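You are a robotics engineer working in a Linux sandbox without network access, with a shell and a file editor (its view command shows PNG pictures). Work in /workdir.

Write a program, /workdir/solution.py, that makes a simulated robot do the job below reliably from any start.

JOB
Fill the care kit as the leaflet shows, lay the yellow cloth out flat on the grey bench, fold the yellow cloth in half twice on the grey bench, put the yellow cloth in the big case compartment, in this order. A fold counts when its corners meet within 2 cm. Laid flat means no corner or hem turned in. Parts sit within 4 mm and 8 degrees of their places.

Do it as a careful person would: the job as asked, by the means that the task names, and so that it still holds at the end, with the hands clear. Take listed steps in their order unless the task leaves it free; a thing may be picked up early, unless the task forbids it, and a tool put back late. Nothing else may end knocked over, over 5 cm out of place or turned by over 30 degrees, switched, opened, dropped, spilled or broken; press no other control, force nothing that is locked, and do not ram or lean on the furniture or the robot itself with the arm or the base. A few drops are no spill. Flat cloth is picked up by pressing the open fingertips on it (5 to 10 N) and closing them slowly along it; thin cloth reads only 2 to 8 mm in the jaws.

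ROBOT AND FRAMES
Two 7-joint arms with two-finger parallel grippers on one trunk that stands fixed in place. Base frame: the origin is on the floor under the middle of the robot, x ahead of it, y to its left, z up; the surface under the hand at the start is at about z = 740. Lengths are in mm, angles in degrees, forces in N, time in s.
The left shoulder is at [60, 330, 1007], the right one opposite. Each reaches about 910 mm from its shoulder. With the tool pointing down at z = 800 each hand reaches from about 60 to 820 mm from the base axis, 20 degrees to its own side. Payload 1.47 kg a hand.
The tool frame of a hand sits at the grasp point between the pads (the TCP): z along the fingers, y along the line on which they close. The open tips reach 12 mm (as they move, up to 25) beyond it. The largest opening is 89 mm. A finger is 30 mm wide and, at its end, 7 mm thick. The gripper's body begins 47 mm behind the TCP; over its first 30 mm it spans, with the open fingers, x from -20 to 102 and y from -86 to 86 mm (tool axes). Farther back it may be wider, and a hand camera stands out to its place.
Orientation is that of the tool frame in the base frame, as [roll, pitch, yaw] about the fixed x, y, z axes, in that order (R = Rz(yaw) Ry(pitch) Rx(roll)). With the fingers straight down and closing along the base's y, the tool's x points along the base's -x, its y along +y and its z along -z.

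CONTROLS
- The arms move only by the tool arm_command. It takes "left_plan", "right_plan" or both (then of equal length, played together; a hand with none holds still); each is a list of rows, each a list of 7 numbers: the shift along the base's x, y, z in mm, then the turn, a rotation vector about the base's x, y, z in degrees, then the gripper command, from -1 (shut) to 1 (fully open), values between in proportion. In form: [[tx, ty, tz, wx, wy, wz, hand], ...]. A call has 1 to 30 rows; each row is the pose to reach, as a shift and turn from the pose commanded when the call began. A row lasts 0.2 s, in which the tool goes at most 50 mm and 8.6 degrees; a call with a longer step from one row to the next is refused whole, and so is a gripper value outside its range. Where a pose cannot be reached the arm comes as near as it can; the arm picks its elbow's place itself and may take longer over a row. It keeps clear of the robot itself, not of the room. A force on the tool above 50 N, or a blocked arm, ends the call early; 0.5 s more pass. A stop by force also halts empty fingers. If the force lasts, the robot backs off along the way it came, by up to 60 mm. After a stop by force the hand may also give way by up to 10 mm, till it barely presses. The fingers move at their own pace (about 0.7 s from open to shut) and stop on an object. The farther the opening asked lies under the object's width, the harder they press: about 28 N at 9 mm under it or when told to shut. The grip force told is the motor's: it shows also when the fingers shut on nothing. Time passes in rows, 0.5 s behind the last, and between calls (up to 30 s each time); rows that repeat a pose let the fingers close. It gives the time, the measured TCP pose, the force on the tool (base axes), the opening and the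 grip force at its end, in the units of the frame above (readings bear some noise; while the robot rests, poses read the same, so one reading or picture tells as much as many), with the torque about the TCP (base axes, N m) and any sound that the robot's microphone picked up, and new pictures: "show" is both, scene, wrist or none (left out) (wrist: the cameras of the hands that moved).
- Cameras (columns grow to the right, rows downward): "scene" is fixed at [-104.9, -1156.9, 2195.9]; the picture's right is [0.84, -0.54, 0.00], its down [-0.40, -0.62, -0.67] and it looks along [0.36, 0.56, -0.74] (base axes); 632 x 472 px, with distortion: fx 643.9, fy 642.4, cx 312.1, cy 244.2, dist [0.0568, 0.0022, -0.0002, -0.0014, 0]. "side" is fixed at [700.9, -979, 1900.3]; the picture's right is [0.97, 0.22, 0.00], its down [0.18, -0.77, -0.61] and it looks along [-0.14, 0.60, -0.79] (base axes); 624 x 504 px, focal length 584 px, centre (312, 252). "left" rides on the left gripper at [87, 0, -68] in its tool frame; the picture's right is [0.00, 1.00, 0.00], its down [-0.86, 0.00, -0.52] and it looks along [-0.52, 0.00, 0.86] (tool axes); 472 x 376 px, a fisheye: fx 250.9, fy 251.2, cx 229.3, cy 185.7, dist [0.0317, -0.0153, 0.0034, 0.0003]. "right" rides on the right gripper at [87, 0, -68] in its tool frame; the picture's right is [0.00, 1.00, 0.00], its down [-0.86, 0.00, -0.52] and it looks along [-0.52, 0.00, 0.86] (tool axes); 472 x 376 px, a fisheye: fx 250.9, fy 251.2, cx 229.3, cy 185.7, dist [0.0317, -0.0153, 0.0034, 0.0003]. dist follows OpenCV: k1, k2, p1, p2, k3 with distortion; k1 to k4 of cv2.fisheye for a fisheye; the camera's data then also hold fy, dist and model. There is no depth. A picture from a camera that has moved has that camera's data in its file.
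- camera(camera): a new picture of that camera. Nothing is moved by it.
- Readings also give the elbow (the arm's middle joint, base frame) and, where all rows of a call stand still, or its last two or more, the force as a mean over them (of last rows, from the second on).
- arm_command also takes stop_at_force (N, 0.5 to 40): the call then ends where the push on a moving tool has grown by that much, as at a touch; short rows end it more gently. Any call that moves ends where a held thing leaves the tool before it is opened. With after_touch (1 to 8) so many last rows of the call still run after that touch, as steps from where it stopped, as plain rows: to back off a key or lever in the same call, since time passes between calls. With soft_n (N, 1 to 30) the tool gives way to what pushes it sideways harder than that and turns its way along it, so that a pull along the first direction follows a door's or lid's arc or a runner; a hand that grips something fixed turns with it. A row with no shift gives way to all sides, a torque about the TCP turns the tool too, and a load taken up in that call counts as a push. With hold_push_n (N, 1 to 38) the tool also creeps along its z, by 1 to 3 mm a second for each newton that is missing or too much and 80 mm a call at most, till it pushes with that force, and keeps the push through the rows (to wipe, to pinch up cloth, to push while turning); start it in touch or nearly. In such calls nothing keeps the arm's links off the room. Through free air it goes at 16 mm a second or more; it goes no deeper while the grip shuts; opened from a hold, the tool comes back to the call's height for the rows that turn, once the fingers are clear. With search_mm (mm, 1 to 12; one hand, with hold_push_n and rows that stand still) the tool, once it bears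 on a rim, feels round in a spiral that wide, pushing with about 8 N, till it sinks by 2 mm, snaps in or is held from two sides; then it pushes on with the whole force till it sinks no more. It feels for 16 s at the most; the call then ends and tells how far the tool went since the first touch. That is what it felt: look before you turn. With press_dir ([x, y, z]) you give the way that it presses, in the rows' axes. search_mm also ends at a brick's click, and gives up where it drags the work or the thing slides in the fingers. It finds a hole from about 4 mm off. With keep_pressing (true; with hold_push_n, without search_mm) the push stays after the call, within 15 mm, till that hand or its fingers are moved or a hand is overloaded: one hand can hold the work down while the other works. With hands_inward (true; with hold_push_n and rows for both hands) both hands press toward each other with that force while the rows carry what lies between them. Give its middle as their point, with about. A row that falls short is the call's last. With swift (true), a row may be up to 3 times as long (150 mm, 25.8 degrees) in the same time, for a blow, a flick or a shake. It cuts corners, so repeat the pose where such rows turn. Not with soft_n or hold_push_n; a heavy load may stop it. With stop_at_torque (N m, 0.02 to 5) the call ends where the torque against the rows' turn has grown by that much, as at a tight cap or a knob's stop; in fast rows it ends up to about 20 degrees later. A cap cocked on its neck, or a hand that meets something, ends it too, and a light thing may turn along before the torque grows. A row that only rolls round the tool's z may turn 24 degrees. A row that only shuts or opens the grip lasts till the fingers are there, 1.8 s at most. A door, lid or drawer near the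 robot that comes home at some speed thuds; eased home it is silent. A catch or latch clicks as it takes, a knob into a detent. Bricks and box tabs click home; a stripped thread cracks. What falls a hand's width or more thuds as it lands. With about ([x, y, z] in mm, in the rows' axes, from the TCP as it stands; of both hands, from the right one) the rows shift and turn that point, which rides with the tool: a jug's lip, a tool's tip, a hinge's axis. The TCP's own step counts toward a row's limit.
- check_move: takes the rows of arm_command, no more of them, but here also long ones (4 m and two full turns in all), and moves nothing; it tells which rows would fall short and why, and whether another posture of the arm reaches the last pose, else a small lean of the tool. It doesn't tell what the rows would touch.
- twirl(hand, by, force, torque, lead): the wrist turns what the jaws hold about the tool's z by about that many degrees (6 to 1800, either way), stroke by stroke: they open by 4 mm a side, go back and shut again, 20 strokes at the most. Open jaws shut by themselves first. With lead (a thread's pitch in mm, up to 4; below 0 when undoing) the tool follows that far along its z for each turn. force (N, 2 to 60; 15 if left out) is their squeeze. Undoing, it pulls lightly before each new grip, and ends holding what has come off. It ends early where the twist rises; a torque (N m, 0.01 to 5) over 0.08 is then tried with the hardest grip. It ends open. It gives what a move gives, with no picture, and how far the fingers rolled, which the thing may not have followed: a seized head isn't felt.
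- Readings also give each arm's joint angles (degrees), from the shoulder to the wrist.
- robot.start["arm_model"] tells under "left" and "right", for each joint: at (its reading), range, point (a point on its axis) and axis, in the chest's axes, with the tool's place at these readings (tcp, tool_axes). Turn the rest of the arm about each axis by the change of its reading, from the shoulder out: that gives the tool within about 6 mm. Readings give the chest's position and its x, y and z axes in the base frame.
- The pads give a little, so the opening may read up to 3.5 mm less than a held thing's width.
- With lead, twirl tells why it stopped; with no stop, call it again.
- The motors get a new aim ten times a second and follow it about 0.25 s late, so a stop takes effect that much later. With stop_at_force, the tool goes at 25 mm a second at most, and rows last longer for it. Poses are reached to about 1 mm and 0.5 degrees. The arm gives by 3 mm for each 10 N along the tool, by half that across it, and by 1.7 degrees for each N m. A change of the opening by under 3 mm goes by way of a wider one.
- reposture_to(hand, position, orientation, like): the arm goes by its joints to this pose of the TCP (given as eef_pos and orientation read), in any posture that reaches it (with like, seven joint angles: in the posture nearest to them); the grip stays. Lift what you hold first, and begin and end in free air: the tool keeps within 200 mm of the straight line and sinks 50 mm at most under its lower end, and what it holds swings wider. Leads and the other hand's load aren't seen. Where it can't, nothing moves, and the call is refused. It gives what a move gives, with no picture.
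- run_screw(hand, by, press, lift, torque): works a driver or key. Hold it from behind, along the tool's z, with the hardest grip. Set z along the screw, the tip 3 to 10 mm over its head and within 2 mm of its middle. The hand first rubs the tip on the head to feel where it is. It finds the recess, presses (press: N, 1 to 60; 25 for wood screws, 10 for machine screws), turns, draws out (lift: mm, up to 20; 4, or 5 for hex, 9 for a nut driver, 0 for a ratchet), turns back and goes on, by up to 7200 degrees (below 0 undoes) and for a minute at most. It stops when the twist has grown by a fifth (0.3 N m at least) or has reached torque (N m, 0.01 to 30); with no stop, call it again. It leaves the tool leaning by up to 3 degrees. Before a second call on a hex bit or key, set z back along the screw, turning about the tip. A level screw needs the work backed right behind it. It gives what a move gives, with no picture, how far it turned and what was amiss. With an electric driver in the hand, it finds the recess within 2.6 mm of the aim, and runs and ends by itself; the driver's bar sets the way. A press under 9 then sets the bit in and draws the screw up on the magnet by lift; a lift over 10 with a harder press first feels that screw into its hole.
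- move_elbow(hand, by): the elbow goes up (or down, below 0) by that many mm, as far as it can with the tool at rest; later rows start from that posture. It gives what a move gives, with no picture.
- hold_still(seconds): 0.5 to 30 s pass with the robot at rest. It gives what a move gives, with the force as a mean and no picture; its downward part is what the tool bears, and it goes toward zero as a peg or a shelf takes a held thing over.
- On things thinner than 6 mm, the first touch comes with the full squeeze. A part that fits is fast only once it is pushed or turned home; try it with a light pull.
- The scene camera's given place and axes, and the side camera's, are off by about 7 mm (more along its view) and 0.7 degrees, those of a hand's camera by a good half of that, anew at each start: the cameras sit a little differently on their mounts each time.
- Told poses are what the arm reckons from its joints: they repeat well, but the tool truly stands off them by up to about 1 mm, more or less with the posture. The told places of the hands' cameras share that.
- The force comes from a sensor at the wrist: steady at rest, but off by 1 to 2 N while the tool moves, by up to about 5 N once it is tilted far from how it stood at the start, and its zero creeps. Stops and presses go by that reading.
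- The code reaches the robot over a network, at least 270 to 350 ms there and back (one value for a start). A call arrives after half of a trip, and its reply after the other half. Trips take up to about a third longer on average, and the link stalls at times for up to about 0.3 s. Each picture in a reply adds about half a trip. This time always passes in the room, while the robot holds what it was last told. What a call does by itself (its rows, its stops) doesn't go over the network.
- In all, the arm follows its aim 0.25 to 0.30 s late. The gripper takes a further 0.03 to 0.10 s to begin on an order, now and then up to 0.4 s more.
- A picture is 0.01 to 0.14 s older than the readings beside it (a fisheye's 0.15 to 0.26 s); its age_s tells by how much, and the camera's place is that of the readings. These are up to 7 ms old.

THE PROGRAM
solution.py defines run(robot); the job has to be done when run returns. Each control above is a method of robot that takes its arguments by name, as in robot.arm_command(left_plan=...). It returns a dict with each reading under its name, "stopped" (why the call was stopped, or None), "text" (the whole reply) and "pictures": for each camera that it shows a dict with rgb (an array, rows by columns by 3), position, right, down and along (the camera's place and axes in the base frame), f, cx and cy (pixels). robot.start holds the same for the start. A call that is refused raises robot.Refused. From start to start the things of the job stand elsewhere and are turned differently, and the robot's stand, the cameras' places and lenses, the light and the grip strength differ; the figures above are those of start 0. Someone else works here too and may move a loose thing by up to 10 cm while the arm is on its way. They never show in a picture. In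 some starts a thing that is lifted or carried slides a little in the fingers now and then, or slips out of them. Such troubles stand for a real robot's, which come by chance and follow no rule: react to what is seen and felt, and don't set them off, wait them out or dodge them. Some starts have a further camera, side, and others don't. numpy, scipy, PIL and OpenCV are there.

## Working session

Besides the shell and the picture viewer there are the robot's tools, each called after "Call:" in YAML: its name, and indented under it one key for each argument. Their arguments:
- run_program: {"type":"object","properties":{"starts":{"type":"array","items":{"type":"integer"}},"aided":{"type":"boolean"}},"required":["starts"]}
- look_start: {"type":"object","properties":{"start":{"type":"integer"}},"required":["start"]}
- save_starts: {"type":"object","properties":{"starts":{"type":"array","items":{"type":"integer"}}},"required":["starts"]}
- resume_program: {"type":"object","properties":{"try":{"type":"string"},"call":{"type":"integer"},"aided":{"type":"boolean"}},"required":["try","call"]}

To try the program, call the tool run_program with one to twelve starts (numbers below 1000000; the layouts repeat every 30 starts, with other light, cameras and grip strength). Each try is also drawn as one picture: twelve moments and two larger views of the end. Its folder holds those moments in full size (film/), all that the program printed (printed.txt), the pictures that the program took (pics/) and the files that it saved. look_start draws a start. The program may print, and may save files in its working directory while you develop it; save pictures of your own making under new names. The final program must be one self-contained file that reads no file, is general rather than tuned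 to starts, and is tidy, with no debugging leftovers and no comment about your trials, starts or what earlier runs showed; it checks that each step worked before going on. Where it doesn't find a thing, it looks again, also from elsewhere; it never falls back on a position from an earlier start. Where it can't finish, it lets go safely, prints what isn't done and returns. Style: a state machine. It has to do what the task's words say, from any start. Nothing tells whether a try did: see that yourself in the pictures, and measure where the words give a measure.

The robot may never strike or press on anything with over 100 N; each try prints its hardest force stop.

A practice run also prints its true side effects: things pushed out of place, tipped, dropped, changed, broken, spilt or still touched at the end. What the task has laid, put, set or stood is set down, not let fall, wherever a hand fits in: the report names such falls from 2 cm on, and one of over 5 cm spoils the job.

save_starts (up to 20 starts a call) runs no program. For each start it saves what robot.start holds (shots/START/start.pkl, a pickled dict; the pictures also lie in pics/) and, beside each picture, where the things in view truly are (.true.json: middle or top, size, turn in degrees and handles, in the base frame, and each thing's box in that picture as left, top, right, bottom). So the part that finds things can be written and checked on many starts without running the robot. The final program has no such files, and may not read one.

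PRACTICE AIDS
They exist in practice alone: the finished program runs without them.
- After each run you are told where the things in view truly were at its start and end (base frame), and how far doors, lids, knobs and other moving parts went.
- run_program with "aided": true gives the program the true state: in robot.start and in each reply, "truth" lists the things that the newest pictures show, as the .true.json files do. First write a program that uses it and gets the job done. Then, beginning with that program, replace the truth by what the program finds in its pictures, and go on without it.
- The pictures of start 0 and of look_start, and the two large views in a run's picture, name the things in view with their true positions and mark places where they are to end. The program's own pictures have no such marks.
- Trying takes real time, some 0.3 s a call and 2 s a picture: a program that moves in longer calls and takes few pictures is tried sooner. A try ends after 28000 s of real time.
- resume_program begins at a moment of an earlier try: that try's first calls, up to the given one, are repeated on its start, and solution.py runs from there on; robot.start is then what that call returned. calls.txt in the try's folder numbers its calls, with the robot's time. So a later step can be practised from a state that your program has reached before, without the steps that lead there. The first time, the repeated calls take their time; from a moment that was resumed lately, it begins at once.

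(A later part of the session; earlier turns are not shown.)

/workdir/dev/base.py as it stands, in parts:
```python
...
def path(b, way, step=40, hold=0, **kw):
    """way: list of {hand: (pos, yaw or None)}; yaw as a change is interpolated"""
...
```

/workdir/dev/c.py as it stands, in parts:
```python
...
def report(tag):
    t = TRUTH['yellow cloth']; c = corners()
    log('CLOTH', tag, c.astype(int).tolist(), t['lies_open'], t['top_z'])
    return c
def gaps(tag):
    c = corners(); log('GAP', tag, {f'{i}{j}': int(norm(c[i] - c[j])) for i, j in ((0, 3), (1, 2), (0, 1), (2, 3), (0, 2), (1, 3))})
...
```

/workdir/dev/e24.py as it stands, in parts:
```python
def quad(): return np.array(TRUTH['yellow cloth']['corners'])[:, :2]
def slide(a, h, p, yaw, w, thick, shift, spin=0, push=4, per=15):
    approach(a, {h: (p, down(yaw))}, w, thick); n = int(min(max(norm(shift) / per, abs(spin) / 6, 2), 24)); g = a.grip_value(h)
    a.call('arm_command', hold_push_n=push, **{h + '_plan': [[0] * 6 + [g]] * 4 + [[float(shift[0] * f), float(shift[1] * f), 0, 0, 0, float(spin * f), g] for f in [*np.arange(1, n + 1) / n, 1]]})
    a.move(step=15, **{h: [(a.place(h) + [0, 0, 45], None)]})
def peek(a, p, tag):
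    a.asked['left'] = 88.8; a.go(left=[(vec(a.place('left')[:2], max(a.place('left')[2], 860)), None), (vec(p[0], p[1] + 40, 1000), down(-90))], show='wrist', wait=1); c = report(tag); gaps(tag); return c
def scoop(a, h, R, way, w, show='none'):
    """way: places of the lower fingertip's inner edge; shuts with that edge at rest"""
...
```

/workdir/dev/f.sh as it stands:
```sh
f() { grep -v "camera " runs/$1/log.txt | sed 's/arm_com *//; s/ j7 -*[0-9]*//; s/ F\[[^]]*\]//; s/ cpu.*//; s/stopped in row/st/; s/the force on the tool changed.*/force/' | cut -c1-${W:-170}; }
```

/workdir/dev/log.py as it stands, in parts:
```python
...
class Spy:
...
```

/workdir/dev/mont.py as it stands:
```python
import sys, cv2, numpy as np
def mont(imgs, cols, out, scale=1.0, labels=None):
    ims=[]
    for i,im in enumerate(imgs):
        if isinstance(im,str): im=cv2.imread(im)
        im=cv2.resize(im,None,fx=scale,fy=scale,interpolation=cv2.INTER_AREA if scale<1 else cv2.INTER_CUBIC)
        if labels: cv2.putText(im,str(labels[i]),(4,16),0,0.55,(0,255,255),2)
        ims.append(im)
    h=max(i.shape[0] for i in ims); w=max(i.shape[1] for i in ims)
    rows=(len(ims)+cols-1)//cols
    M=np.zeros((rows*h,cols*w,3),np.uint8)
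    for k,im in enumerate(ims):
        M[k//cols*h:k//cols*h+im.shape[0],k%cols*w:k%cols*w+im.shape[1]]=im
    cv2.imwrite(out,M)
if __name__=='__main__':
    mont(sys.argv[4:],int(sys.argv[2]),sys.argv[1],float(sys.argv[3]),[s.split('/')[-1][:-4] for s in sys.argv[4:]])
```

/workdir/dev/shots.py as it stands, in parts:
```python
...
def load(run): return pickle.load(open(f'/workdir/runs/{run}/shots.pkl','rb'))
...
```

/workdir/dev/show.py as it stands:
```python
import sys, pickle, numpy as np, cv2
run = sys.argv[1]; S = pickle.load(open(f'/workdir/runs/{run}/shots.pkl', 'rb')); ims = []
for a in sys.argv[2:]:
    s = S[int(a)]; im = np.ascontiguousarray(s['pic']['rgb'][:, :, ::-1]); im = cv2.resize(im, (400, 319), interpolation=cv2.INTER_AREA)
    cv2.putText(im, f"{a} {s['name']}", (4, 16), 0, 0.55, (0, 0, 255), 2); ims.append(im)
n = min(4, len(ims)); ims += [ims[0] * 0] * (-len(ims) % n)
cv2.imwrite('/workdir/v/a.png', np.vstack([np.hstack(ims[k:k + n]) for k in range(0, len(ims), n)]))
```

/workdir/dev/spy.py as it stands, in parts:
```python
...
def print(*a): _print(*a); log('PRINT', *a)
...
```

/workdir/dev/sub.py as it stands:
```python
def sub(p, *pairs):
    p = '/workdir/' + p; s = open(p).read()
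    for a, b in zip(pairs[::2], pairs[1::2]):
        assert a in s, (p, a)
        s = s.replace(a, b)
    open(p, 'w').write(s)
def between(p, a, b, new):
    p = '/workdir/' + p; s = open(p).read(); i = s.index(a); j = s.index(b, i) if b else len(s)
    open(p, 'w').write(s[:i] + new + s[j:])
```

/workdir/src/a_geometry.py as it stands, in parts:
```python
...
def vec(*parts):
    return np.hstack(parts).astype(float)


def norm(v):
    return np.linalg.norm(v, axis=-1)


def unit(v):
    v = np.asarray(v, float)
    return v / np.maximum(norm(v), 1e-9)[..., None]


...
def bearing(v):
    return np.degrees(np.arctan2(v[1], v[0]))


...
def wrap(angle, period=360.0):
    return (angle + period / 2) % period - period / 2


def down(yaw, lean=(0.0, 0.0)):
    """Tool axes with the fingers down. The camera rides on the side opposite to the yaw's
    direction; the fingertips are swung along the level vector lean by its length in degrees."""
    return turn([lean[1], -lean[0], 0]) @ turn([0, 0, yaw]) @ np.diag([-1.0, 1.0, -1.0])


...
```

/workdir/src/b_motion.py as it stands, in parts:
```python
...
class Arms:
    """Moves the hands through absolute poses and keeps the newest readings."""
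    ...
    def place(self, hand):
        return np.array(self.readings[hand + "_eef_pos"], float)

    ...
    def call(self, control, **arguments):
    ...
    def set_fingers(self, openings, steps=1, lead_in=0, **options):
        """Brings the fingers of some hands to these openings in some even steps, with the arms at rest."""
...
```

```bash
cd /workdir; . dev/f.sh; r=$(ls runs | tail -1); W=170 f $r; n=$(python3 -c "import pickle;print(' '.join(map(str,range(1,min(13,len(pickle.load(open('runs/$r/shots.pkl','rb'))))))))"); python3 dev/show.py $r $n
```

```text
CLOTH before [[340, 10, 744], [343, 324, 742], [339, 330, 741], [341, 17, 742]] 0.51 752.0
GAP before {'03': 7, '12': 7, '01': 314, '23': 313, '02': 320, '13': 307}
  #2 [162.3 r3] R [399.5, -299.8, 999.9] y90 w0.0 
  #3 [165.3 r5] L [417.1, 275.4, 781.3] y-90 w79.9 
  #4 [166.8 r5] L [416.8, 276.5, 759.3] y-90 w79.9 
  #5 [172.4 r40] L [417.1, 573.1, 757.0] y-90 w80.3 
  #6 [173.8 r10] L [417.3, 573.8, 800.6] y-90 w79.9 
  #7 [176.1 r6] shot2 L [416.5, 514.9, 1000.2] y-90 w88.9 
CLOTH at edge [[337, 305, 744], [342, 618, 737], [338, 623, 732], [337, 311, 742]] 0.51 750.0
GAP at edge {'03': 6, '12': 8, '01': 313, '23': 312, '02': 318, '13': 307}
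G 22.50158227451965 316.00158227451965
  #8 [181.7 r11] L [416.8, 659.2, 761.2] y-180 w79.9 
  #9 [184.7 r13] shot3 L [415.7, 589.2, 782.0] y180 w79.9 
  #10 [187.9 r25] shot4 L [416.5, 618.8, 757.6] y180 w2.9 
WIDTH 2.9
CLOTH gripped [[337, 307, 744], [345, 620, 741], [341, 627, 740], [337, 312, 742]] 0.51 758.0
  #11 [191.3 r37] shot5 L [415.0, 467.4, 884.4] y-180 w2.2 
CLOTH mid [[337, 309, 744], [344, 481, 875], [343, 492, 879], [337, 314, 742]] 0.3 887.0
  #12 [196.1 r48] shot6 L [415.0, 312.8, 771.5] y180 w2.2 
CLOTH down [[335, 311, 743], [348, 298, 755], [341, 300, 760], [335, 316, 742]] 0.25 774.0
GAP down {'03': 5, '12': 8, '01': 21, '23': 24, '02': 21, '13': 25}
  #13 [197.7 r13] L [415.0, 312.9, 771.6] y180 w10.1 
  #14 [200.6 r16] L [413.8, 268.2, 831.1] y180 w10.1 
  #15 [205.1 r11] shot7 L [414.5, 423.7, 1000.2] y-90 w88.9 
CLOTH fold2 [[334, 311, 742], [344, 296, 742], [338, 297, 748], [335, 316, 741]] 0.26 758.0
GAP fold2 {'03': 5, '12': 8, '01': 18, '23': 20, '02': 15, '13': 21}
  #16 [207.3 r6] L [426.6, 361.5, 787.8] y-90 w69.8 
  #17 [208.8 r4] L [425.9, 361.4, 765.3] y-90 w69.8 
  #18 [214.0 r44] L [375.3, 107.5, 761.1] y-178 w69.8 
  #19 [215.5 r10] L [374.5, 107.5, 805.0] y-178 w69.8 
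  #20 [219.3 r9] shot8 L [363.6, 159.8, 999.7] y-90 w88.9 
CLOTH back [[322, 198, 742], [307, 188, 742], [309, 194, 748], [327, 198, 741]] 0.27 758.0
GAP back {'03': 5, '12': 8, '01': 18, '23': 19, '02': 14, '13': 22}
  #21 [221.1 r4] L [402.8, 310.8, 1019.9] y-90 w88.9 
  #22 [226.0 r8] R [390.1, 25.7, 801.4] y180 w40.0 
  #23 [228.1 r10] shot9 R [386.7, 63.2, 778.7] y-180 w40.0 
  #24 [230.5 r15] shot10 R [388.7, 46.6, 770.5] y-180 w2.2 
WIDTH 2.2
  #25 [237.5 r75] shot11 R [343.2, -261.4, 791.2] y-180 w2.2 
CLOTH in [[374, -45, 743], [265, -118, 760], [261, -122, 764], [379, -47, 741]] 0.3 798.0
  #26 [239.1 r8] R [343.1, -261.2, 790.8] y-180 w14.0 
  #27 [240.7 r4] R [343.2, -284.1, 823.3] y-180 w14.0 
  #28 [245.0 r6] shot12 R [342.4, -227.3, 949.9] y90 w14.0 
CLOTH case [[374, -45, 742], [266, -118, 760], [261, -122, 764], [379, -47, 741]] 0.31 796.0
GAP case {'03': 5, '12': 7, '01': 131, '23': 141, '02': 138, '13': 134}
```

View /workdir/v/a.png

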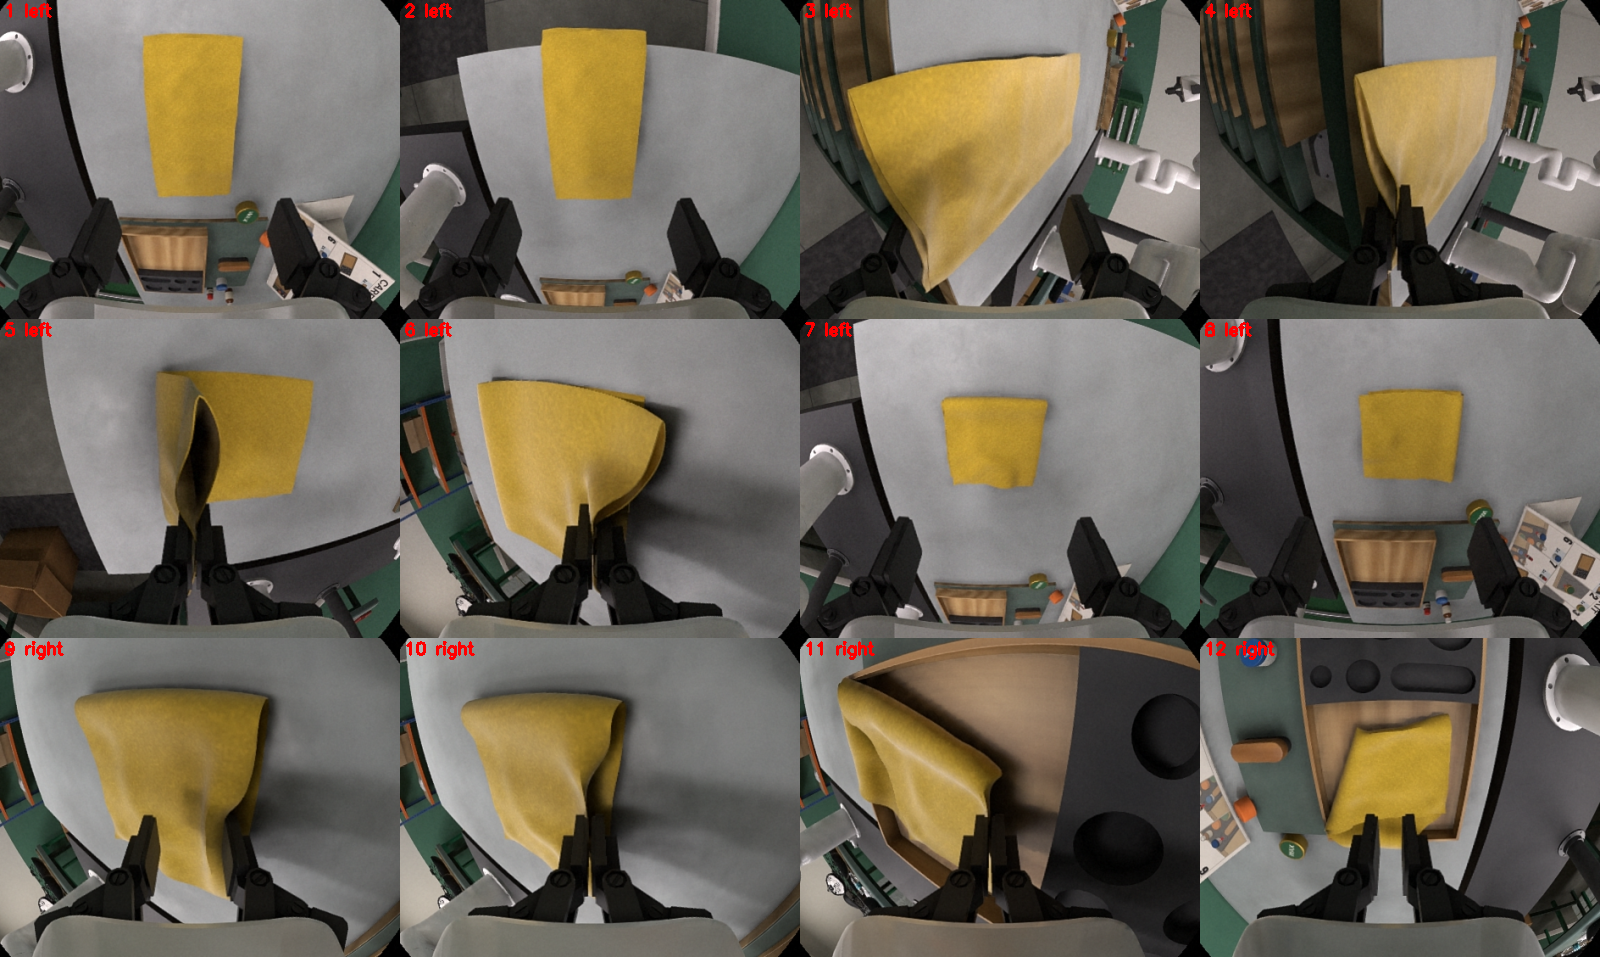

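```bash
cd /workdir; sed -n '56,57p;70,72p' runs/041_start5/calls.txt | cut -c1-100; cat > dev/e25.py <<'EOF'
def carry_in(a, cx, cy, show='none', over=30):
    h = 'left'; ye = cy + 845
    q = quad(); m = q.mean(0); q = q[np.argsort(q[:, 0])]; n = unit(q[2:].mean(0) - q[:2].mean(0)); half = norm(q[2:].mean(0) - q[:2].mean(0)) / 2
    slide(a, h, m, 180, 70, 5, vec(0, ye + over - half - m[1]), wrap(90 - bearing(n)))
    peek(a, vec(m[0], ye - 100), 'turned'); q = quad(); x = q[:, 0].mean(); u = vec(0, -1); R = down(180, u * 55)
    scoop(a, h, R, [(x, ye + 75, 830), (x, ye + 75, 720), (x, ye + 60, 697), (x, ye + 4, 697), (x, ye + 4, 739)], 80, show); report('gripped')
    def go(*tips, **k): a.go(**{h: [(vec(t[:3]) - 25 * down(180, u * t[3])[:, 2], down(180, u * t[3])) for t in tips]}, **k)
    go((x, ye - 10, 800, 55), (x, ye - 60, 900, 55), step=20, wait=2, show='both'); report('hang'); gaps('hang')
    go((cx, cy + 240, 930, 55), (cx, cy + 35, 930, 55), step=35, wait=4, show='both'); report('over'); gaps('over')
    go((cx, cy + 35, 885, 55), (cx, cy + 50, 865, 55), step=12, wait=1, show=show); report('touch'); gaps('touch')
    go((cx, cy + 85, 820, 48), (cx, cy + 108, 785, 35), (cx, cy + 112, 770, 28), step=12, wait=1, show=show); report('in'); gaps('in')
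    a.set_fingers({h: 14}); a.go(step=10, **{h: [(a.place(h) + [0, 22, 22], None), (a.place(h) + [0, 35, 80], None)]})
    a.asked[h] = 88.8; a.go(left=[(vec(cx, cy + 120, 960), down(270))], wait=1, show='wrist'); report('case'); gaps('case')
def work(robot):
    a = Arms(Spy(robot)); a.call('camera', camera='left'); report('before'); gaps('before')
    a.go(right=[(vec(330, -560, 1000), None)])
    carry_in(a, 343, -250, 'wrist')
EOF
./mkx e24 e25
```

```text
56 160.0 s camera
57 160.5 s camera
70 200.6 s arm_command
71 205.1 s arm_command
72 207.3 s arm_command
```

Call:
resume_program:
  try: "041_start5"
  call: 71
  aided: true

```text
start 5: the program ran to its end; ended at 261 s after 17 calls; force stops 0; side effects: none; picture: runs/042_start5/film.png
truly, at the start (base frame, mm): wax tin middle [540.0, -28.0, 753.0], turned -110.0 degrees; round sponge middle [612.0, -126.0, 762.0], turned 171.0 degrees; oil bottle middle [548.0, -485.0, 778.0], turned 65.0 degrees; grease tub middle [508.0, -368.0, 770.0], turned -171.0 degrees; paint bottle middle [474.0, -457.0, 765.0], turned 141.0 degrees; saddle brush middle [532.0, -237.0, 768.0], turned 177.0 degrees; yellow cloth middle [500.0, 364.0, 757.0], its own corners [[380.0, 367.0, 741.0], [478.0, 355.0, 741.0], [642.0, 427.0, 741.0], [497.0, 283.0, 740.0]], 27% lying open; grey bench top [585.0, -50.0, 740.0], turned -90.0 degrees; big case compartment top [343.0, -187.0, 757.0], turned -90.0 degrees; care kit work board middle [415.0, -250.0, 746.0], turned -90.0 degrees; care kit case middle [343.0, -250.0, 767.0], turned -90.0 degrees; care kit leaflet middle [769.0, -227.0, 873.0], turned -86.0 degrees
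truly, at the end (base frame, mm): wax tin middle [539.0, -33.0, 753.0], turned -110.0 degrees; round sponge middle [612.0, -126.0, 762.0], turned 171.0 degrees; oil bottle middle [548.0, -485.0, 778.0], turned 65.0 degrees; grease tub middle [508.0, -368.0, 770.0], turned -171.0 degrees; paint bottle middle [474.0, -457.0, 765.0], turned 141.0 degrees; saddle brush middle [532.0, -237.0, 768.0], turned 177.0 degrees; yellow cloth middle [341.0, -185.0, 766.0], its own corners [[394.0, -192.0, 758.0], [406.0, -206.0, 758.0], [413.0, -224.0, 758.0], [386.0, -195.0, 758.0]], 24% lying open; grey bench top [585.0, -50.0, 740.0], turned -90.0 degrees; big case compartment top [343.0, -187.0, 757.0], turned -90.0 degrees; care kit work board middle [415.0, -250.0, 746.0], turned -90.0 degrees; care kit case middle [343.0, -250.0, 767.0], turned -90.0 degrees; care kit leaflet middle [769.0, -227.0, 873.0], turned -86.0 degrees
```

```bash
cd /workdir; . dev/f.sh; r=$(ls runs | tail -1); W=150 f $r; n=$(python3 -c "import pickle;print(' '.join(map(str,range(1,min(13,len(pickle.load(open('runs/$r/shots.pkl','rb'))))))))"); python3 dev/show.py $r $n
```

```text
CLOTH before [[334, 311, 742], [344, 296, 742], [338, 297, 748], [335, 316, 741]] 0.26 758.0
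GAP before {'03': 5, '12': 8, '01': 18, '23': 20, '02': 15, '13': 21}
  #2 [207.8 r3] R [329.4, -560.0, 1000.2] y90 w0.0 
  #3 [211.4 r4] L [414.4, 373.4, 788.3] y-180 w69.8 
  #4 [212.9 r3] L [413.4, 373.7, 764.9] y-180 w69.8 
  #5 [217.7 r23] L [413.8, 550.0, 761.3] y-88 w70.6 
  #6 [219.2 r7] L [413.7, 549.6, 804.9] y-88 w69.8 
  #7 [221.4 r5] shot2 L [413.4, 535.0, 999.7] y-90 w88.9 
CLOTH turned [[479, 471, 742], [494, 480, 742], [492, 475, 748], [474, 472, 741]] 0.27 758.0
GAP turned {'03': 5, '12': 8, '01': 17, '23': 19, '02': 14, '13': 21}
  #8 [227.6 r7] L [413.6, 660.8, 762.3] y-180 w79.9 
  #9 [231.4 r12] shot3 L [414.0, 588.9, 780.2] y180 w79.9 
  #10 [234.6 r18] shot4 L [414.3, 618.8, 756.4] y-180 w2.5 
WIDTH 2.5
CLOTH gripped [[479, 472, 742], [494, 481, 742], [492, 475, 748], [474, 472, 741]] 0.27 761.0
  #11 [238.6 r31] shot6 L [413.5, 555.1, 910.8] y180 w2.5 
CLOTH hang [[466, 540, 775], [482, 533, 784], [481, 510, 777], [459, 543, 768]] 0.12 919.0
GAP hang {'03': 10, '12': 24, '01': 19, '23': 40, '02': 33, '13': 29}
  #12 [245.8 r57] shot8 L [343.1, -194.0, 944.8] y-180 w2.5 
CLOTH over [[392, -209, 808], [413, -217, 817], [411, -239, 810], [386, -205, 801]] 0.12 953.0
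GAP over {'03': 10, '12': 23, '01': 24, '23': 43, '02': 35, '13': 33}
  #13 [248.5 r18] shot9 L [342.9, -179.2, 879.3] y-180 w2.5 
CLOTH touch [[392, -196, 758], [406, -206, 760], [413, -233, 757], [384, -199, 758]] 0.14 887.0
GAP touch {'03': 8, '12': 28, '01': 17, '23': 44, '02': 42, '13': 23}
  #14 [251.9 r31] shot10 L [343.1, -126.6, 792.4] y180 w2.5 
CLOTH in [[394, -192, 758], [406, -206, 758], [413, -224, 758], [386, -195, 758]] 0.23 798.0
GAP in {'03': 8, '12': 19, '01': 18, '23': 39, '02': 37, '13': 22}
  #15 [253.5 r10] L [343.1, -126.6, 792.5] y180 w14.4 
  #16 [256.4 r15] L [342.5, -91.4, 872.0] y180 w14.4 
  #17 [260.4 r8] shot11 L [343.6, -129.9, 959.9] y-90 w88.9 
CLOTH case [[394, -192, 758], [406, -206, 758], [413, -224, 758], [386, -195, 758]] 0.24 784.0
GAP case {'03': 8, '12': 19, '01': 18, '23': 39, '02': 37, '13': 22}
```

View /workdir/v/a.png

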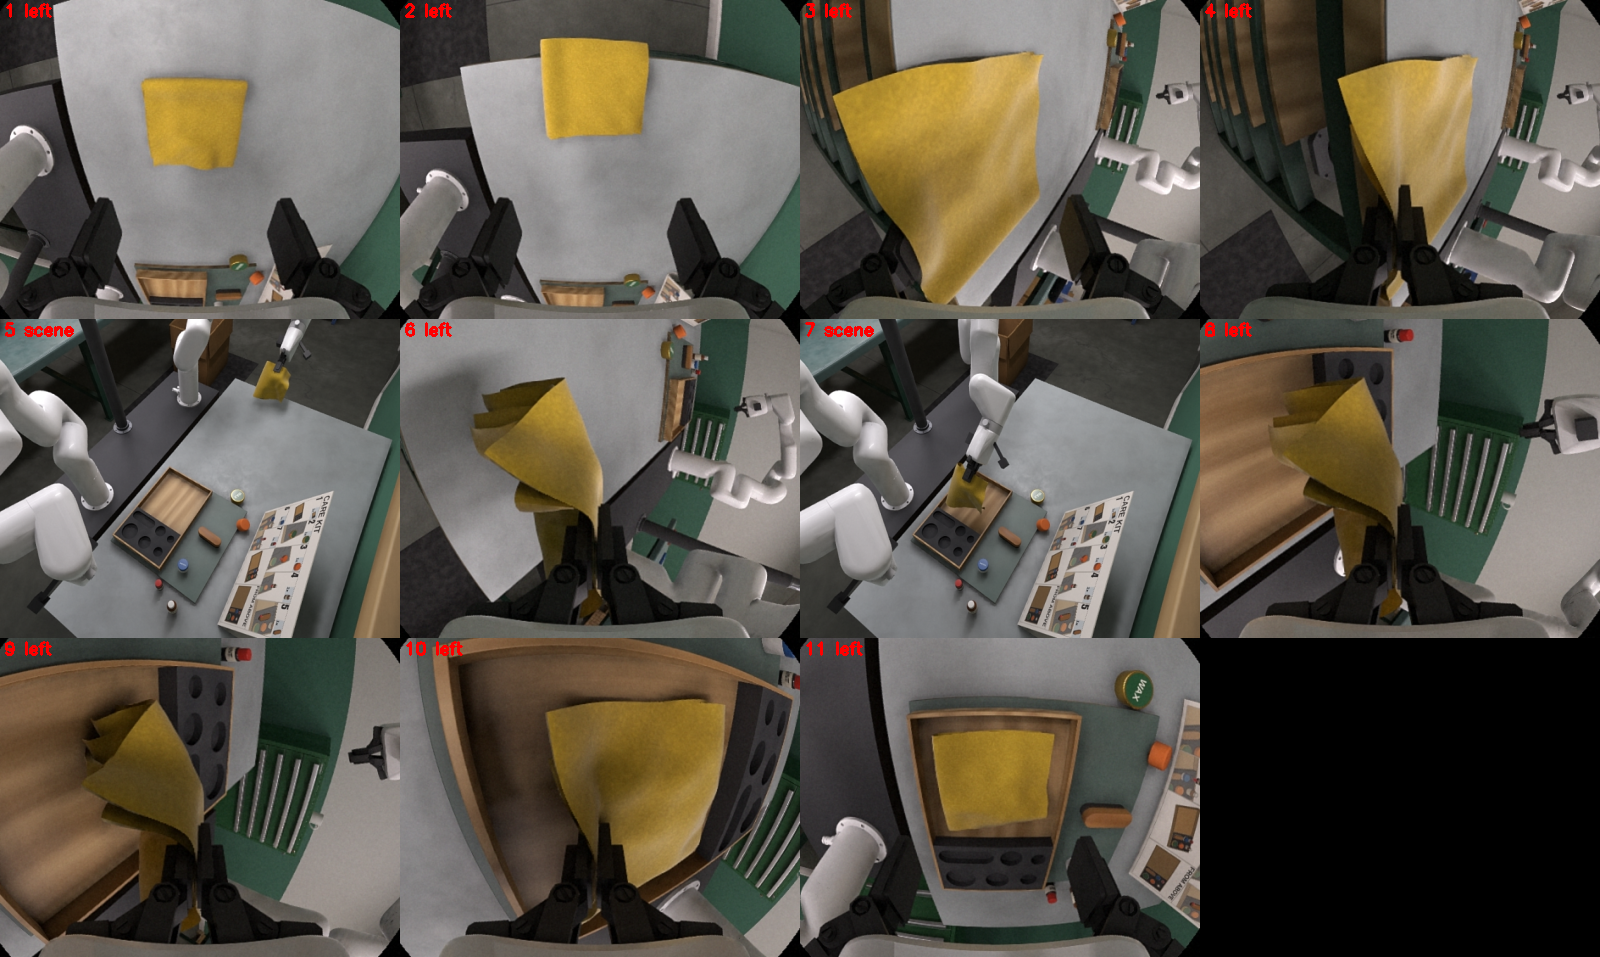

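```bash
cd /workdir; python3 - <<'EOF'
import sys; sys.path.insert(0,'dev')
from sub import *
sub('dev/e25.py', """q = q[np.argsort(q[:, 0])]; n = unit(q[2:].mean(0) - q[:2].mean(0))""", """q = q[np.argsort(-q[:, 1])]; n = unit(q[2:].mean(0) - q[:2].mean(0))""",
"slide(a, h, m, 180, 70, 5, vec(0, ye + over - half - m[1]), wrap(90 - bearing(n)))", "slide(a, h, m, 90, 70, 5, vec(0, ye + over - half - m[1]), (90 - bearing(n)) % 360)",
"x = q[:, 0].mean()", "x = q[:, 0].mean() + 12",
"(cx, cy + 35, 930, 55), step=35, wait=4, show='both')", "(cx + 12, cy - 10, 925, 55), step=35, wait=4, show='both'); cx += 12",
"go((cx, cy + 35, 885, 55), (cx, cy + 50, 865, 55)", "go((cx, cy - 22, 897, 55), (cx, cy - 8, 872, 55)",
"go((cx, cy + 85, 820, 48), (cx, cy + 108, 785, 35), (cx, cy + 112, 770, 28)", "go((cx, cy + 85, 800, 42), (cx, cy + 112, 778, 32), (cx, cy + 114, 770, 28)",
"over=30", "over=34")
sub('dev/e24.py', "abs(spin) / 6, 2), 24)", "abs(spin) / 6, 2), 25)")
EOF
./mkx e24 e25
```

```text
(no output)
```

Call:
resume_program:
  try: "041_start5"
  call: 71
  aided: true

```text
start 5: the program ran to its end; ended at 266 s after 18 calls; force stops 0; side effects: none; picture: runs/043_start5/film.png
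truly, at the start (base frame, mm): wax tin middle [540.0, -28.0, 753.0], turned -110.0 degrees; round sponge middle [612.0, -126.0, 762.0], turned 171.0 degrees; oil bottle middle [548.0, -485.0, 778.0], turned 65.0 degrees; grease tub middle [508.0, -368.0, 770.0], turned -171.0 degrees; paint bottle middle [474.0, -457.0, 765.0], turned 141.0 degrees; saddle brush middle [532.0, -237.0, 768.0], turned 177.0 degrees; yellow cloth middle [500.0, 364.0, 757.0], its own corners [[380.0, 367.0, 741.0], [478.0, 355.0, 741.0], [642.0, 427.0, 741.0], [497.0, 283.0, 740.0]], 27% lying open; grey bench top [585.0, -50.0, 740.0], turned -90.0 degrees; big case compartment top [343.0, -187.0, 757.0], turned -90.0 degrees; care kit work board middle [415.0, -250.0, 746.0], turned -90.0 degrees; care kit case middle [343.0, -250.0, 767.0], turned -90.0 degrees; care kit leaflet middle [769.0, -227.0, 873.0], turned -86.0 degrees
truly, at the end (base frame, mm): wax tin middle [539.0, -33.0, 753.0], turned -110.0 degrees; round sponge middle [612.0, -126.0, 762.0], turned 171.0 degrees; oil bottle middle [548.0, -485.0, 778.0], turned 65.0 degrees; grease tub middle [508.0, -368.0, 770.0], turned -171.0 degrees; paint bottle middle [474.0, -457.0, 765.0], turned 141.0 degrees; saddle brush middle [532.0, -237.0, 768.0], turned 177.0 degrees; yellow cloth middle [348.0, -181.0, 760.0], its own corners [[424.0, -113.0, 759.0], [417.0, -100.0, 760.0], [422.0, -103.0, 765.0], [423.0, -118.0, 758.0]], 26% lying open; grey bench top [585.0, -50.0, 740.0], turned -90.0 degrees; big case compartment top [343.0, -187.0, 757.0], turned -90.0 degrees; care kit work board middle [415.0, -250.0, 746.0], turned -90.0 degrees; care kit case middle [343.0, -250.0, 767.0], turned -90.0 degrees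; care kit leaflet middle [769.0, -227.0, 873.0], turned -86.0 degrees
```

```bash
cd /workdir; . dev/f.sh; r=$(ls runs | tail -1); W=150 f $r | grep -v "^  #"; python3 dev/show.py $r 2 4 6 7 8 9 10 11
```

```text
CLOTH before [[334, 311, 742], [344, 296, 742], [338, 297, 748], [335, 316, 741]] 0.26 758.0
GAP before {'03': 5, '12': 8, '01': 18, '23': 20, '02': 15, '13': 21}
CLOTH turned [[494, 611, 741], [485, 626, 737], [490, 626, 743], [494, 606, 741]] 0.27 757.0
GAP turned {'03': 5, '12': 7, '01': 17, '23': 20, '02': 15, '13': 22}
WIDTH 3.6
CLOTH gripped [[494, 612, 745], [487, 624, 757], [492, 620, 763], [494, 608, 743]] 0.26 764.0
CLOTH hang [[487, 561, 895], [485, 561, 914], [490, 557, 918], [441, 572, 870]] 0.12 918.0
GAP hang {'03': 53, '12': 7, '01': 19, '23': 70, '02': 23, '13': 63}
CLOTH over [[417, -235, 923], [416, -235, 942], [421, -239, 947], [373, -223, 900]] 0.1 947.0
GAP over {'03': 51, '12': 8, '01': 19, '23': 69, '02': 24, '13': 61}
CLOTH touch [[417, -233, 870], [416, -232, 889], [421, -237, 893], [380, -220, 848]] 0.15 893.0
GAP touch {'03': 44, '12': 8, '01': 19, '23': 63, '02': 23, '13': 55}
CLOTH in [[422, -119, 776], [415, -117, 795], [422, -122, 796], [421, -122, 772]] 0.24 800.0
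GAP in {'03': 5, '12': 8, '01': 20, '23': 24, '02': 20, '13': 24}
CLOTH case [[424, -113, 759], [417, -100, 760], [422, -103, 765], [423, -118, 758]] 0.26 777.0
GAP case {'03': 5, '12': 7, '01': 14, '23': 16, '02': 11, '13': 19}
```

View /workdir/v/a.png

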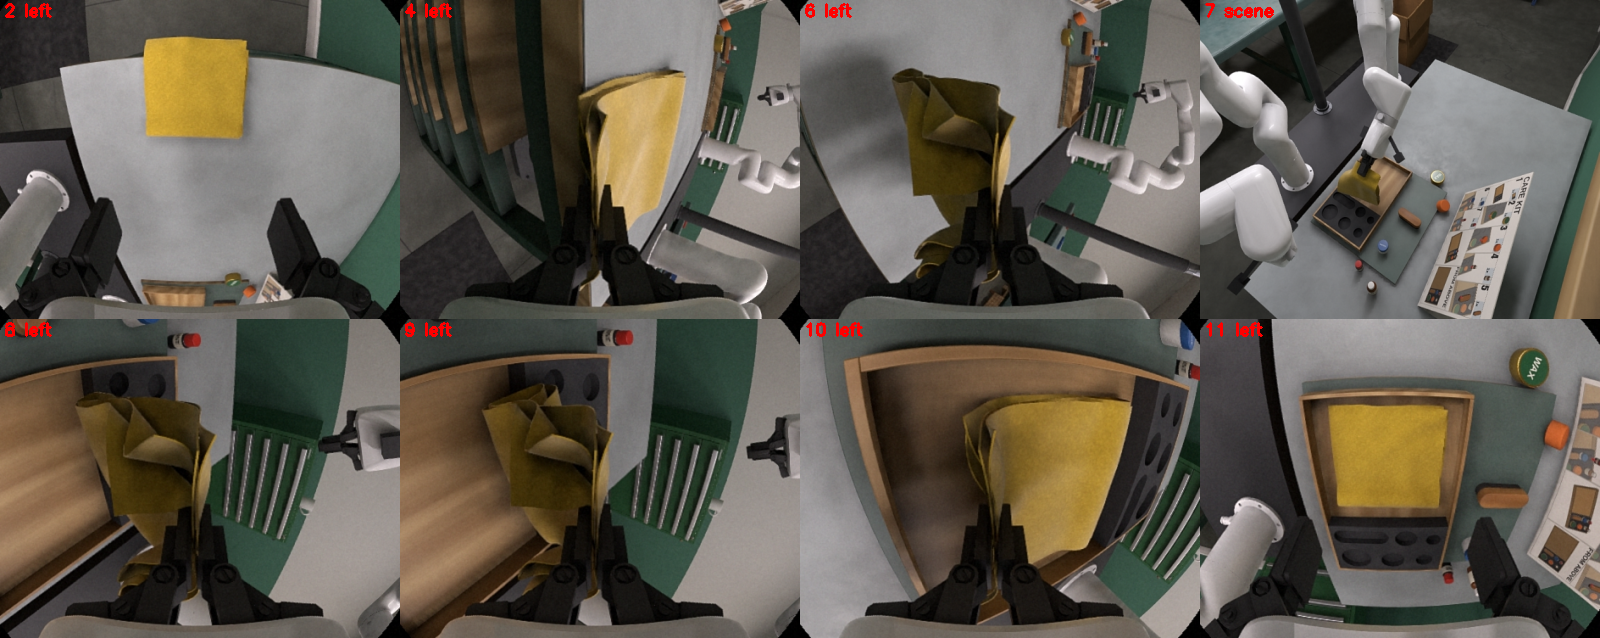

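```bash
cd /workdir; cat dev/sv.py; ls -d runs/034*| wc -l; cat dev/e20.py | head -40; sed -n '/^class Case/,/^class Leaflet/p' src/d_things.py; sed -n '/^class Ground/,$p' src/d_things.py; sed -n '/^def near/,/^def outside/p' src/d_things.py
```

```text
import pickle, numpy as np, sys
sys.path.insert(0,'/workdir/dev')
from mont import mont
SV=[0, 1, 3, 13, 17, 20, 21, 23, 25, 28, 6, 8]
def survey(i):
    S=pickle.load(open(f'/workdir/runs/034_start{i}/shots.pkl','rb')); T={}
    for s in S:
        for t in s['truth'] or []: T[t['name']]=t
    return {s['tag']:s for s in S if 'tag' in s}, T
def bgr(s): return np.ascontiguousarray(np.asarray(s['pic']['rgb'])[:,:,::-1])
12
PARTS = ['wax tin', 'round sponge', 'oil bottle', 'saddle brush', 'grease tub', 'paint bottle']
def eye(a, hand, target, yaw, height, slant):
    """camera at that height over the target, its axis 'slant' degrees off the vertical, toward yaw"""
    R = down(yaw, toward(yaw) * (slant - 31))
    cam = vec(target) + vec(-toward(yaw) * height * np.tan(np.radians(slant - 8)), height)
    return cam - R @ [87, 0, -68], R
def work(robot):
    a = Arms(Spy(robot))
    def shot(hand, pose, tag):
        ok = a.model[hand].posture(*pose) is not None; st = 'skipped'
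        if ok:
            st = a.move(**{hand: [pose]}, wait=1, show='wrist')
            if st: a.call('camera', camera=hand)
            SHOTS[-1]['tag'] = tag
        log('SHOT', tag, ok, st)
    a.go(left=[(vec(400, 330, 1050), None)])
    p, R = eye(a, 'right', (470, -360, 760), 90, 400, 20)
    a.reposture('right', p, R); a.call('hold_still', seconds=0.5); a.call('camera', camera='right'); SHOTS[-1]['tag'] = 'first'
    cx, cy = TRUTH['big case compartment']['top'][:2]; cy -= 63
    shot('right', eye(a, 'right', (cx, cy - 100, 782), 90, 190, 25), 'c0')
    shot('right', eye(a, 'right', (cx, cy - 100, 782), 180, 190, 25), 'c1')
    shot('right', eye(a, 'right', (cx, cy - 100, 782), 270, 190, 25), 'c2')
    shot('right', eye(a, 'right', (cx + 200, cy + 110, 760), 290, 290, 30), 'p0')
    shot('right', eye(a, 'right', (cx + 200, cy - 110, 760), 290, 290, 30), 'p1')
    shot('right', eye(a, 'right', (cx + 200, cy - 110, 760), 70, 290, 30), 'p2')
    shot('right', eye(a, 'right', (cx + 200, cy + 110, 760), 70, 290, 30), 'p3')
    for k, yaw in enumerate((65, 295)):
        for name in PARTS:
            if name in TRUTH:
                c = np.array(TRUTH[name]['centre']); lean = vec(10, 0) * (c[0] > 680)
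                shot('right', (vec(c[:2], 765) - down(yaw, lean)[:, 2] * (135 if k else 115), down(yaw, lean)), f'{name}:{k}')
    shot('right', (vec(cx + 100, cy - 200, 1000), down(270)), 'away')
    a.reposture('left', vec(450, 250, 1020), down(270))
    shot('left', eye(a, 'left', (cx, cy + 20, 782), 270, 230, 45), 'l0')
    shot('left', eye(a, 'left', (cx, cy + 60, 782), 230, 300, 40), 'l1')
    shot('left', eye(a, 'left', (520, 270, 750), 270, 330, 20), 'h0')
    shot('left', eye(a, 'left', (520, 270, 750), 90, 330, 20), 'h1')
class Case:
    """The case; its own frame lies in the middle of its rim, with the foam on the -y side."""
    RIM_Z, FLOOR, POCKET_FLOOR, FOAM_END = BENCH_Z + 42, -25.0, -12.0, -40.0

    def __init__(self, filled=()):
        foam, floor = rectangle(-100, 100, -165, -40, 0, 14), rectangle(-100, 100, -40, 165, -12, 14)
        for part in filled:
            foam = foam[part.distance(part.seat().own(foam)) > 2]
        places = np.vstack([foam, floor])
        self.skin = places, 0 * places + UP / len(places), np.array(["foam"] * len(foam) + ["wood"] * len(floor))
        self.open_pockets = []

    def seek(self, views, points, before):
        """The pose near one of the points that best explains the views, turned about as it was before, and its score."""
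        best = (None, 0.0)
        for spot in colour_spots(views, "wood", points, 3):
            axes = turn(np.outer(np.linspace(-1, 1, 144), UP) * (30 if before else 180)) @ (before or Pose()).axes
            places = vec(spot[:2], self.RIM_Z) - axes @ [0, 60, 0] + np.random.default_rng(1).normal(size=(len(axes), 3)) * [25, 25, 0]
            pose = evolve(lambda *poses: colour_match(self, *poses, views), places, axes, [25, 25, 0], [0, 0, 12], 12)
            best = max(best, (pose, colour_match(self, pose.place[None], pose.axes[None], views)[0] / len(views)), key=lambda f: f[1])
            if best[1] > 0.45:
                break
        return best

    def contours(self, eye):
        """The foam's outline and the rims of the open pockets, each running so that the lighter side is on its right."""
        z = self.FLOOR * (eye[1] > self.FOAM_END)
        sides = [((-95, -165, 0), (95, -165, 0)), ((100, -160, 0), (100, -45, 0)),
                 ((70, self.FOAM_END, z), (-70, self.FOAM_END, z)), ((-100, -45, 0), (-100, -160, 0))]
        points = [np.linspace(first, last, 30) for first, last in sides]
        tangents = [np.gradient(line, axis=0) for line in points]
        for part in self.open_pockets:
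            ring, outward = part.around(part.pocket[2], 0, 5.0)
            points.append(ring + vec(part.pocket[:2], 0))
            tangents.append(np.cross(UP, outward))
        points = np.vstack(points)
        return points, unit(np.vstack(tangents)), np.ones(len(points))


class Leaflet:
class Ground:
    """A map of how high things stand on the bench."""
    CORNER, CELL = np.array([50.0, -950.0]), 2.0

    def __init__(self, heights=None):
        self.heights = np.full((550, 900), BENCH_Z, np.float32) if heights is None else heights

    def with_block(self, pose, low, high, top):
        """Adds a block over a rectangle of a level frame; top gives its height there from its x."""
        cells = np.moveaxis(np.indices(self.heights.shape), 0, -1) * self.CELL + self.CORNER
        own = (cells - pose.place[:2]) @ pose.axes[:2, :2]
        inside = ((own >= low) & (own <= high)).all(-1)
        return Ground(np.where(inside, np.maximum(pose.place[2] + top(own[..., 0]), self.heights), self.heights).astype(np.float32))

    def with_points(self, points):
        heights = self.heights.copy()
        cells = np.clip(np.round((points[:, :2] - self.CORNER) / self.CELL).astype(int), 0, np.array(heights.shape) - 1)
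        np.maximum.at(heights, tuple(cells.T), points[:, 2])
        return Ground(heights)

    def widened(self, by):
        size = 2 * int(by / self.CELL) + 1
        return Ground(cv2.dilate(self.heights, cv2.getStructuringElement(cv2.MORPH_ELLIPSE, (size, size))))

    def clearance(self, points):
        return points[..., 2] - sample(self.heights, ((points[..., :2] - self.CORNER) / self.CELL)[..., ::-1], BENCH_Z)


def furnished(board, case, leaflet):
    """The ground with the work board, the case and the leaflet on it."""
    ground = Ground().with_block(board, (-185, -185), (185, 185), lambda x: 0)
    ground = ground.with_block(case, (-106, -171), (106, 171), lambda x: np.where(abs(x) > 100, 0, Case.FLOOR))
    for near, far in ((-171, Case.FOAM_END), (165, 171)):
        ground = ground.with_block(case, (-106, near), (106, far), lambda x: 0)
    return ground.with_block(leaflet, (-8, -Leaflet.HALF_WIDTH), (Leaflet.DEPTH, Leaflet.HALF_WIDTH),
                             lambda x: (x + 8) * Leaflet.HEIGHT / Leaflet.DEPTH)
def near(known, shift, tilt, axes=np.eye(3)):
    """Doubt for fit_to_edges: a pose lies about that far from the known one, along and about these axes."""
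    return lambda pose: vec((pose.place - known.place) @ axes / shift, turn_vector(pose.axes @ known.axes.T) @ axes / tilt)


def outside_by(excess):
```

```bash
cd /workdir; sed -n '1,75p' src/e_grips.py
```

```text
# --------------------------------------------------------------------- grips

END_GRIP = 28.0


def hand_points(*openings):
    """Points all over a hand at these openings, in its tool axes: those of the fingers, and the others."""
    fingers = surface([box for opening in openings for box in hand_boxes(opening)[:4]], 8)
    return fingers, surface(hand_boxes(max(openings))[4:], 22)


def gap_between(one, one_opening, other, other_opening):
    """How far apart two hands are at these poses."""
    points = other.own(one(np.vstack(hand_points(one_opening))))[:, None]
    low, high = hand_boxes(other_opening).transpose(1, 0, 2)
    return outside_by(np.maximum(low - points, points - high)).min()


class Room:
    """Tells where a hand fits in among the things on the bench, and where its arm reaches."""

    def __init__(self, ground, model):
        self.ground, self.model = ground, model
        self.tight, self.snug, self.wide = (ground.widened(by) for by in (2, 6, 12))

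    def cost(self, places, axes, openings, steepest):
        """What speaks against each of many tool poses; infinite where one is impossible."""
        tilt = angle_between(axes[:, :, 2], -UP)
        wrist = places - 247 * axes[:, :, 2] - self.model.shoulder
        twist = abs(wrap(bearing(-axes[:, :, 0].T) - bearing(wrist.T)))
        cost = 2.5 * (tilt / steepest) ** 2 + np.maximum(norm(wrist) - 660, 0) / 30 + np.maximum(70 - twist, 0) / 60
        outward = np.sum(axes[:, :2, 2] * unit(wrist[:, :2]), -1)
        cost += 4 * np.maximum(outward - 0.45, 0)
        cost[(tilt > steepest + 0.5) | (norm(wrist) > 715) | (outward > 0.72)] = np.inf
        left = np.isfinite(cost)
        fingers, others = (points @ axes[left].transpose(0, 2, 1) + places[left, None] for points in hand_points(*openings))
        on_the_way = others - 45 * axes[left, None, :, 2]
        for ground, points, least, penalty in ((self.tight, fingers, 1.0, np.inf), (self.snug, fingers, 1.0, 1.0),
                                               (self.wide, fingers, 1.0, 0.3), (self.wide, fingers, 3.0, 0.3),
                                               (self.snug, others, 4.0, np.inf), (self.wide, others, 10.0, 0.7),
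                                               (self.snug, on_the_way, 4.0, np.inf)):
            cost[left] += np.where(ground.clearance(points).min(1, initial=np.inf) < least, penalty, 0)
        return cost

    def reaches(self, pose):
        """Whether the arm can take that pose, with its links clear of everything."""
        joints = self.model.posture(pose.place, pose.axes)
        if joints is None or joints[5] < 20:
            return False
        elbow, forearm, wrist = self.model.forward(joints)[2][3:6]
        links = np.vstack([np.linspace(elbow, forearm, 8), np.linspace(forearm, wrist, 4)])
        return self.wide.clearance(links[:, None] + 50 * np.vstack([np.eye(3), -np.eye(3)])).min() > 10


def grips_on(part, side=1):
    """Ways to hold a part across its width, from its top's side (1) or its bottom's (-1):
    the tool's pose in the part's frame, and what speaks against it."""
    radii, heights = part.profile[1:-1].T
    widest = [z for z in np.arange(heights[0], heights[-1]) if np.interp(z, heights, radii) > part.radius - 1.2]
    tip, grips = tip_reach(2 * part.radius), []
    for pitch, rise, depth, slide in product(range(-90, 91, 15), (4, 14, 19, 28), (1, 8), (0, -22, 22) if part.stretch else (0,)):
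        axes = turn([0, pitch, 0]) @ down(0)
        fingertips = vec(slide + depth * axes[0, 2], 0, rise + 15 * abs(axes[0, 2]) - part.half_height)
        grip = Pose(axes=np.diag([1, side, side])) @ Pose(fingertips - tip * axes[:, 2], axes)
        line = grip.own([[slide, 0, z] for z in widest])
        contact = np.sum((abs(line[:, 0]) < 15) & (line[:, 2] < tip) & (line[:, 2] > tip - 35))
        if contact >= 8 and grip.own(part.rims)[:, 2].min() > -41 and (pitch or depth == 1):
            grips.append((grip, max(20 - contact, 0) / 10 + abs(slide) / 30 + (pitch != 0) * (8 - depth) / 14))
    return grips


def end_grips_on(part, rolls):
    """Ways to hold a long part near one end, from the sides that these turns about its length bring up."""
```

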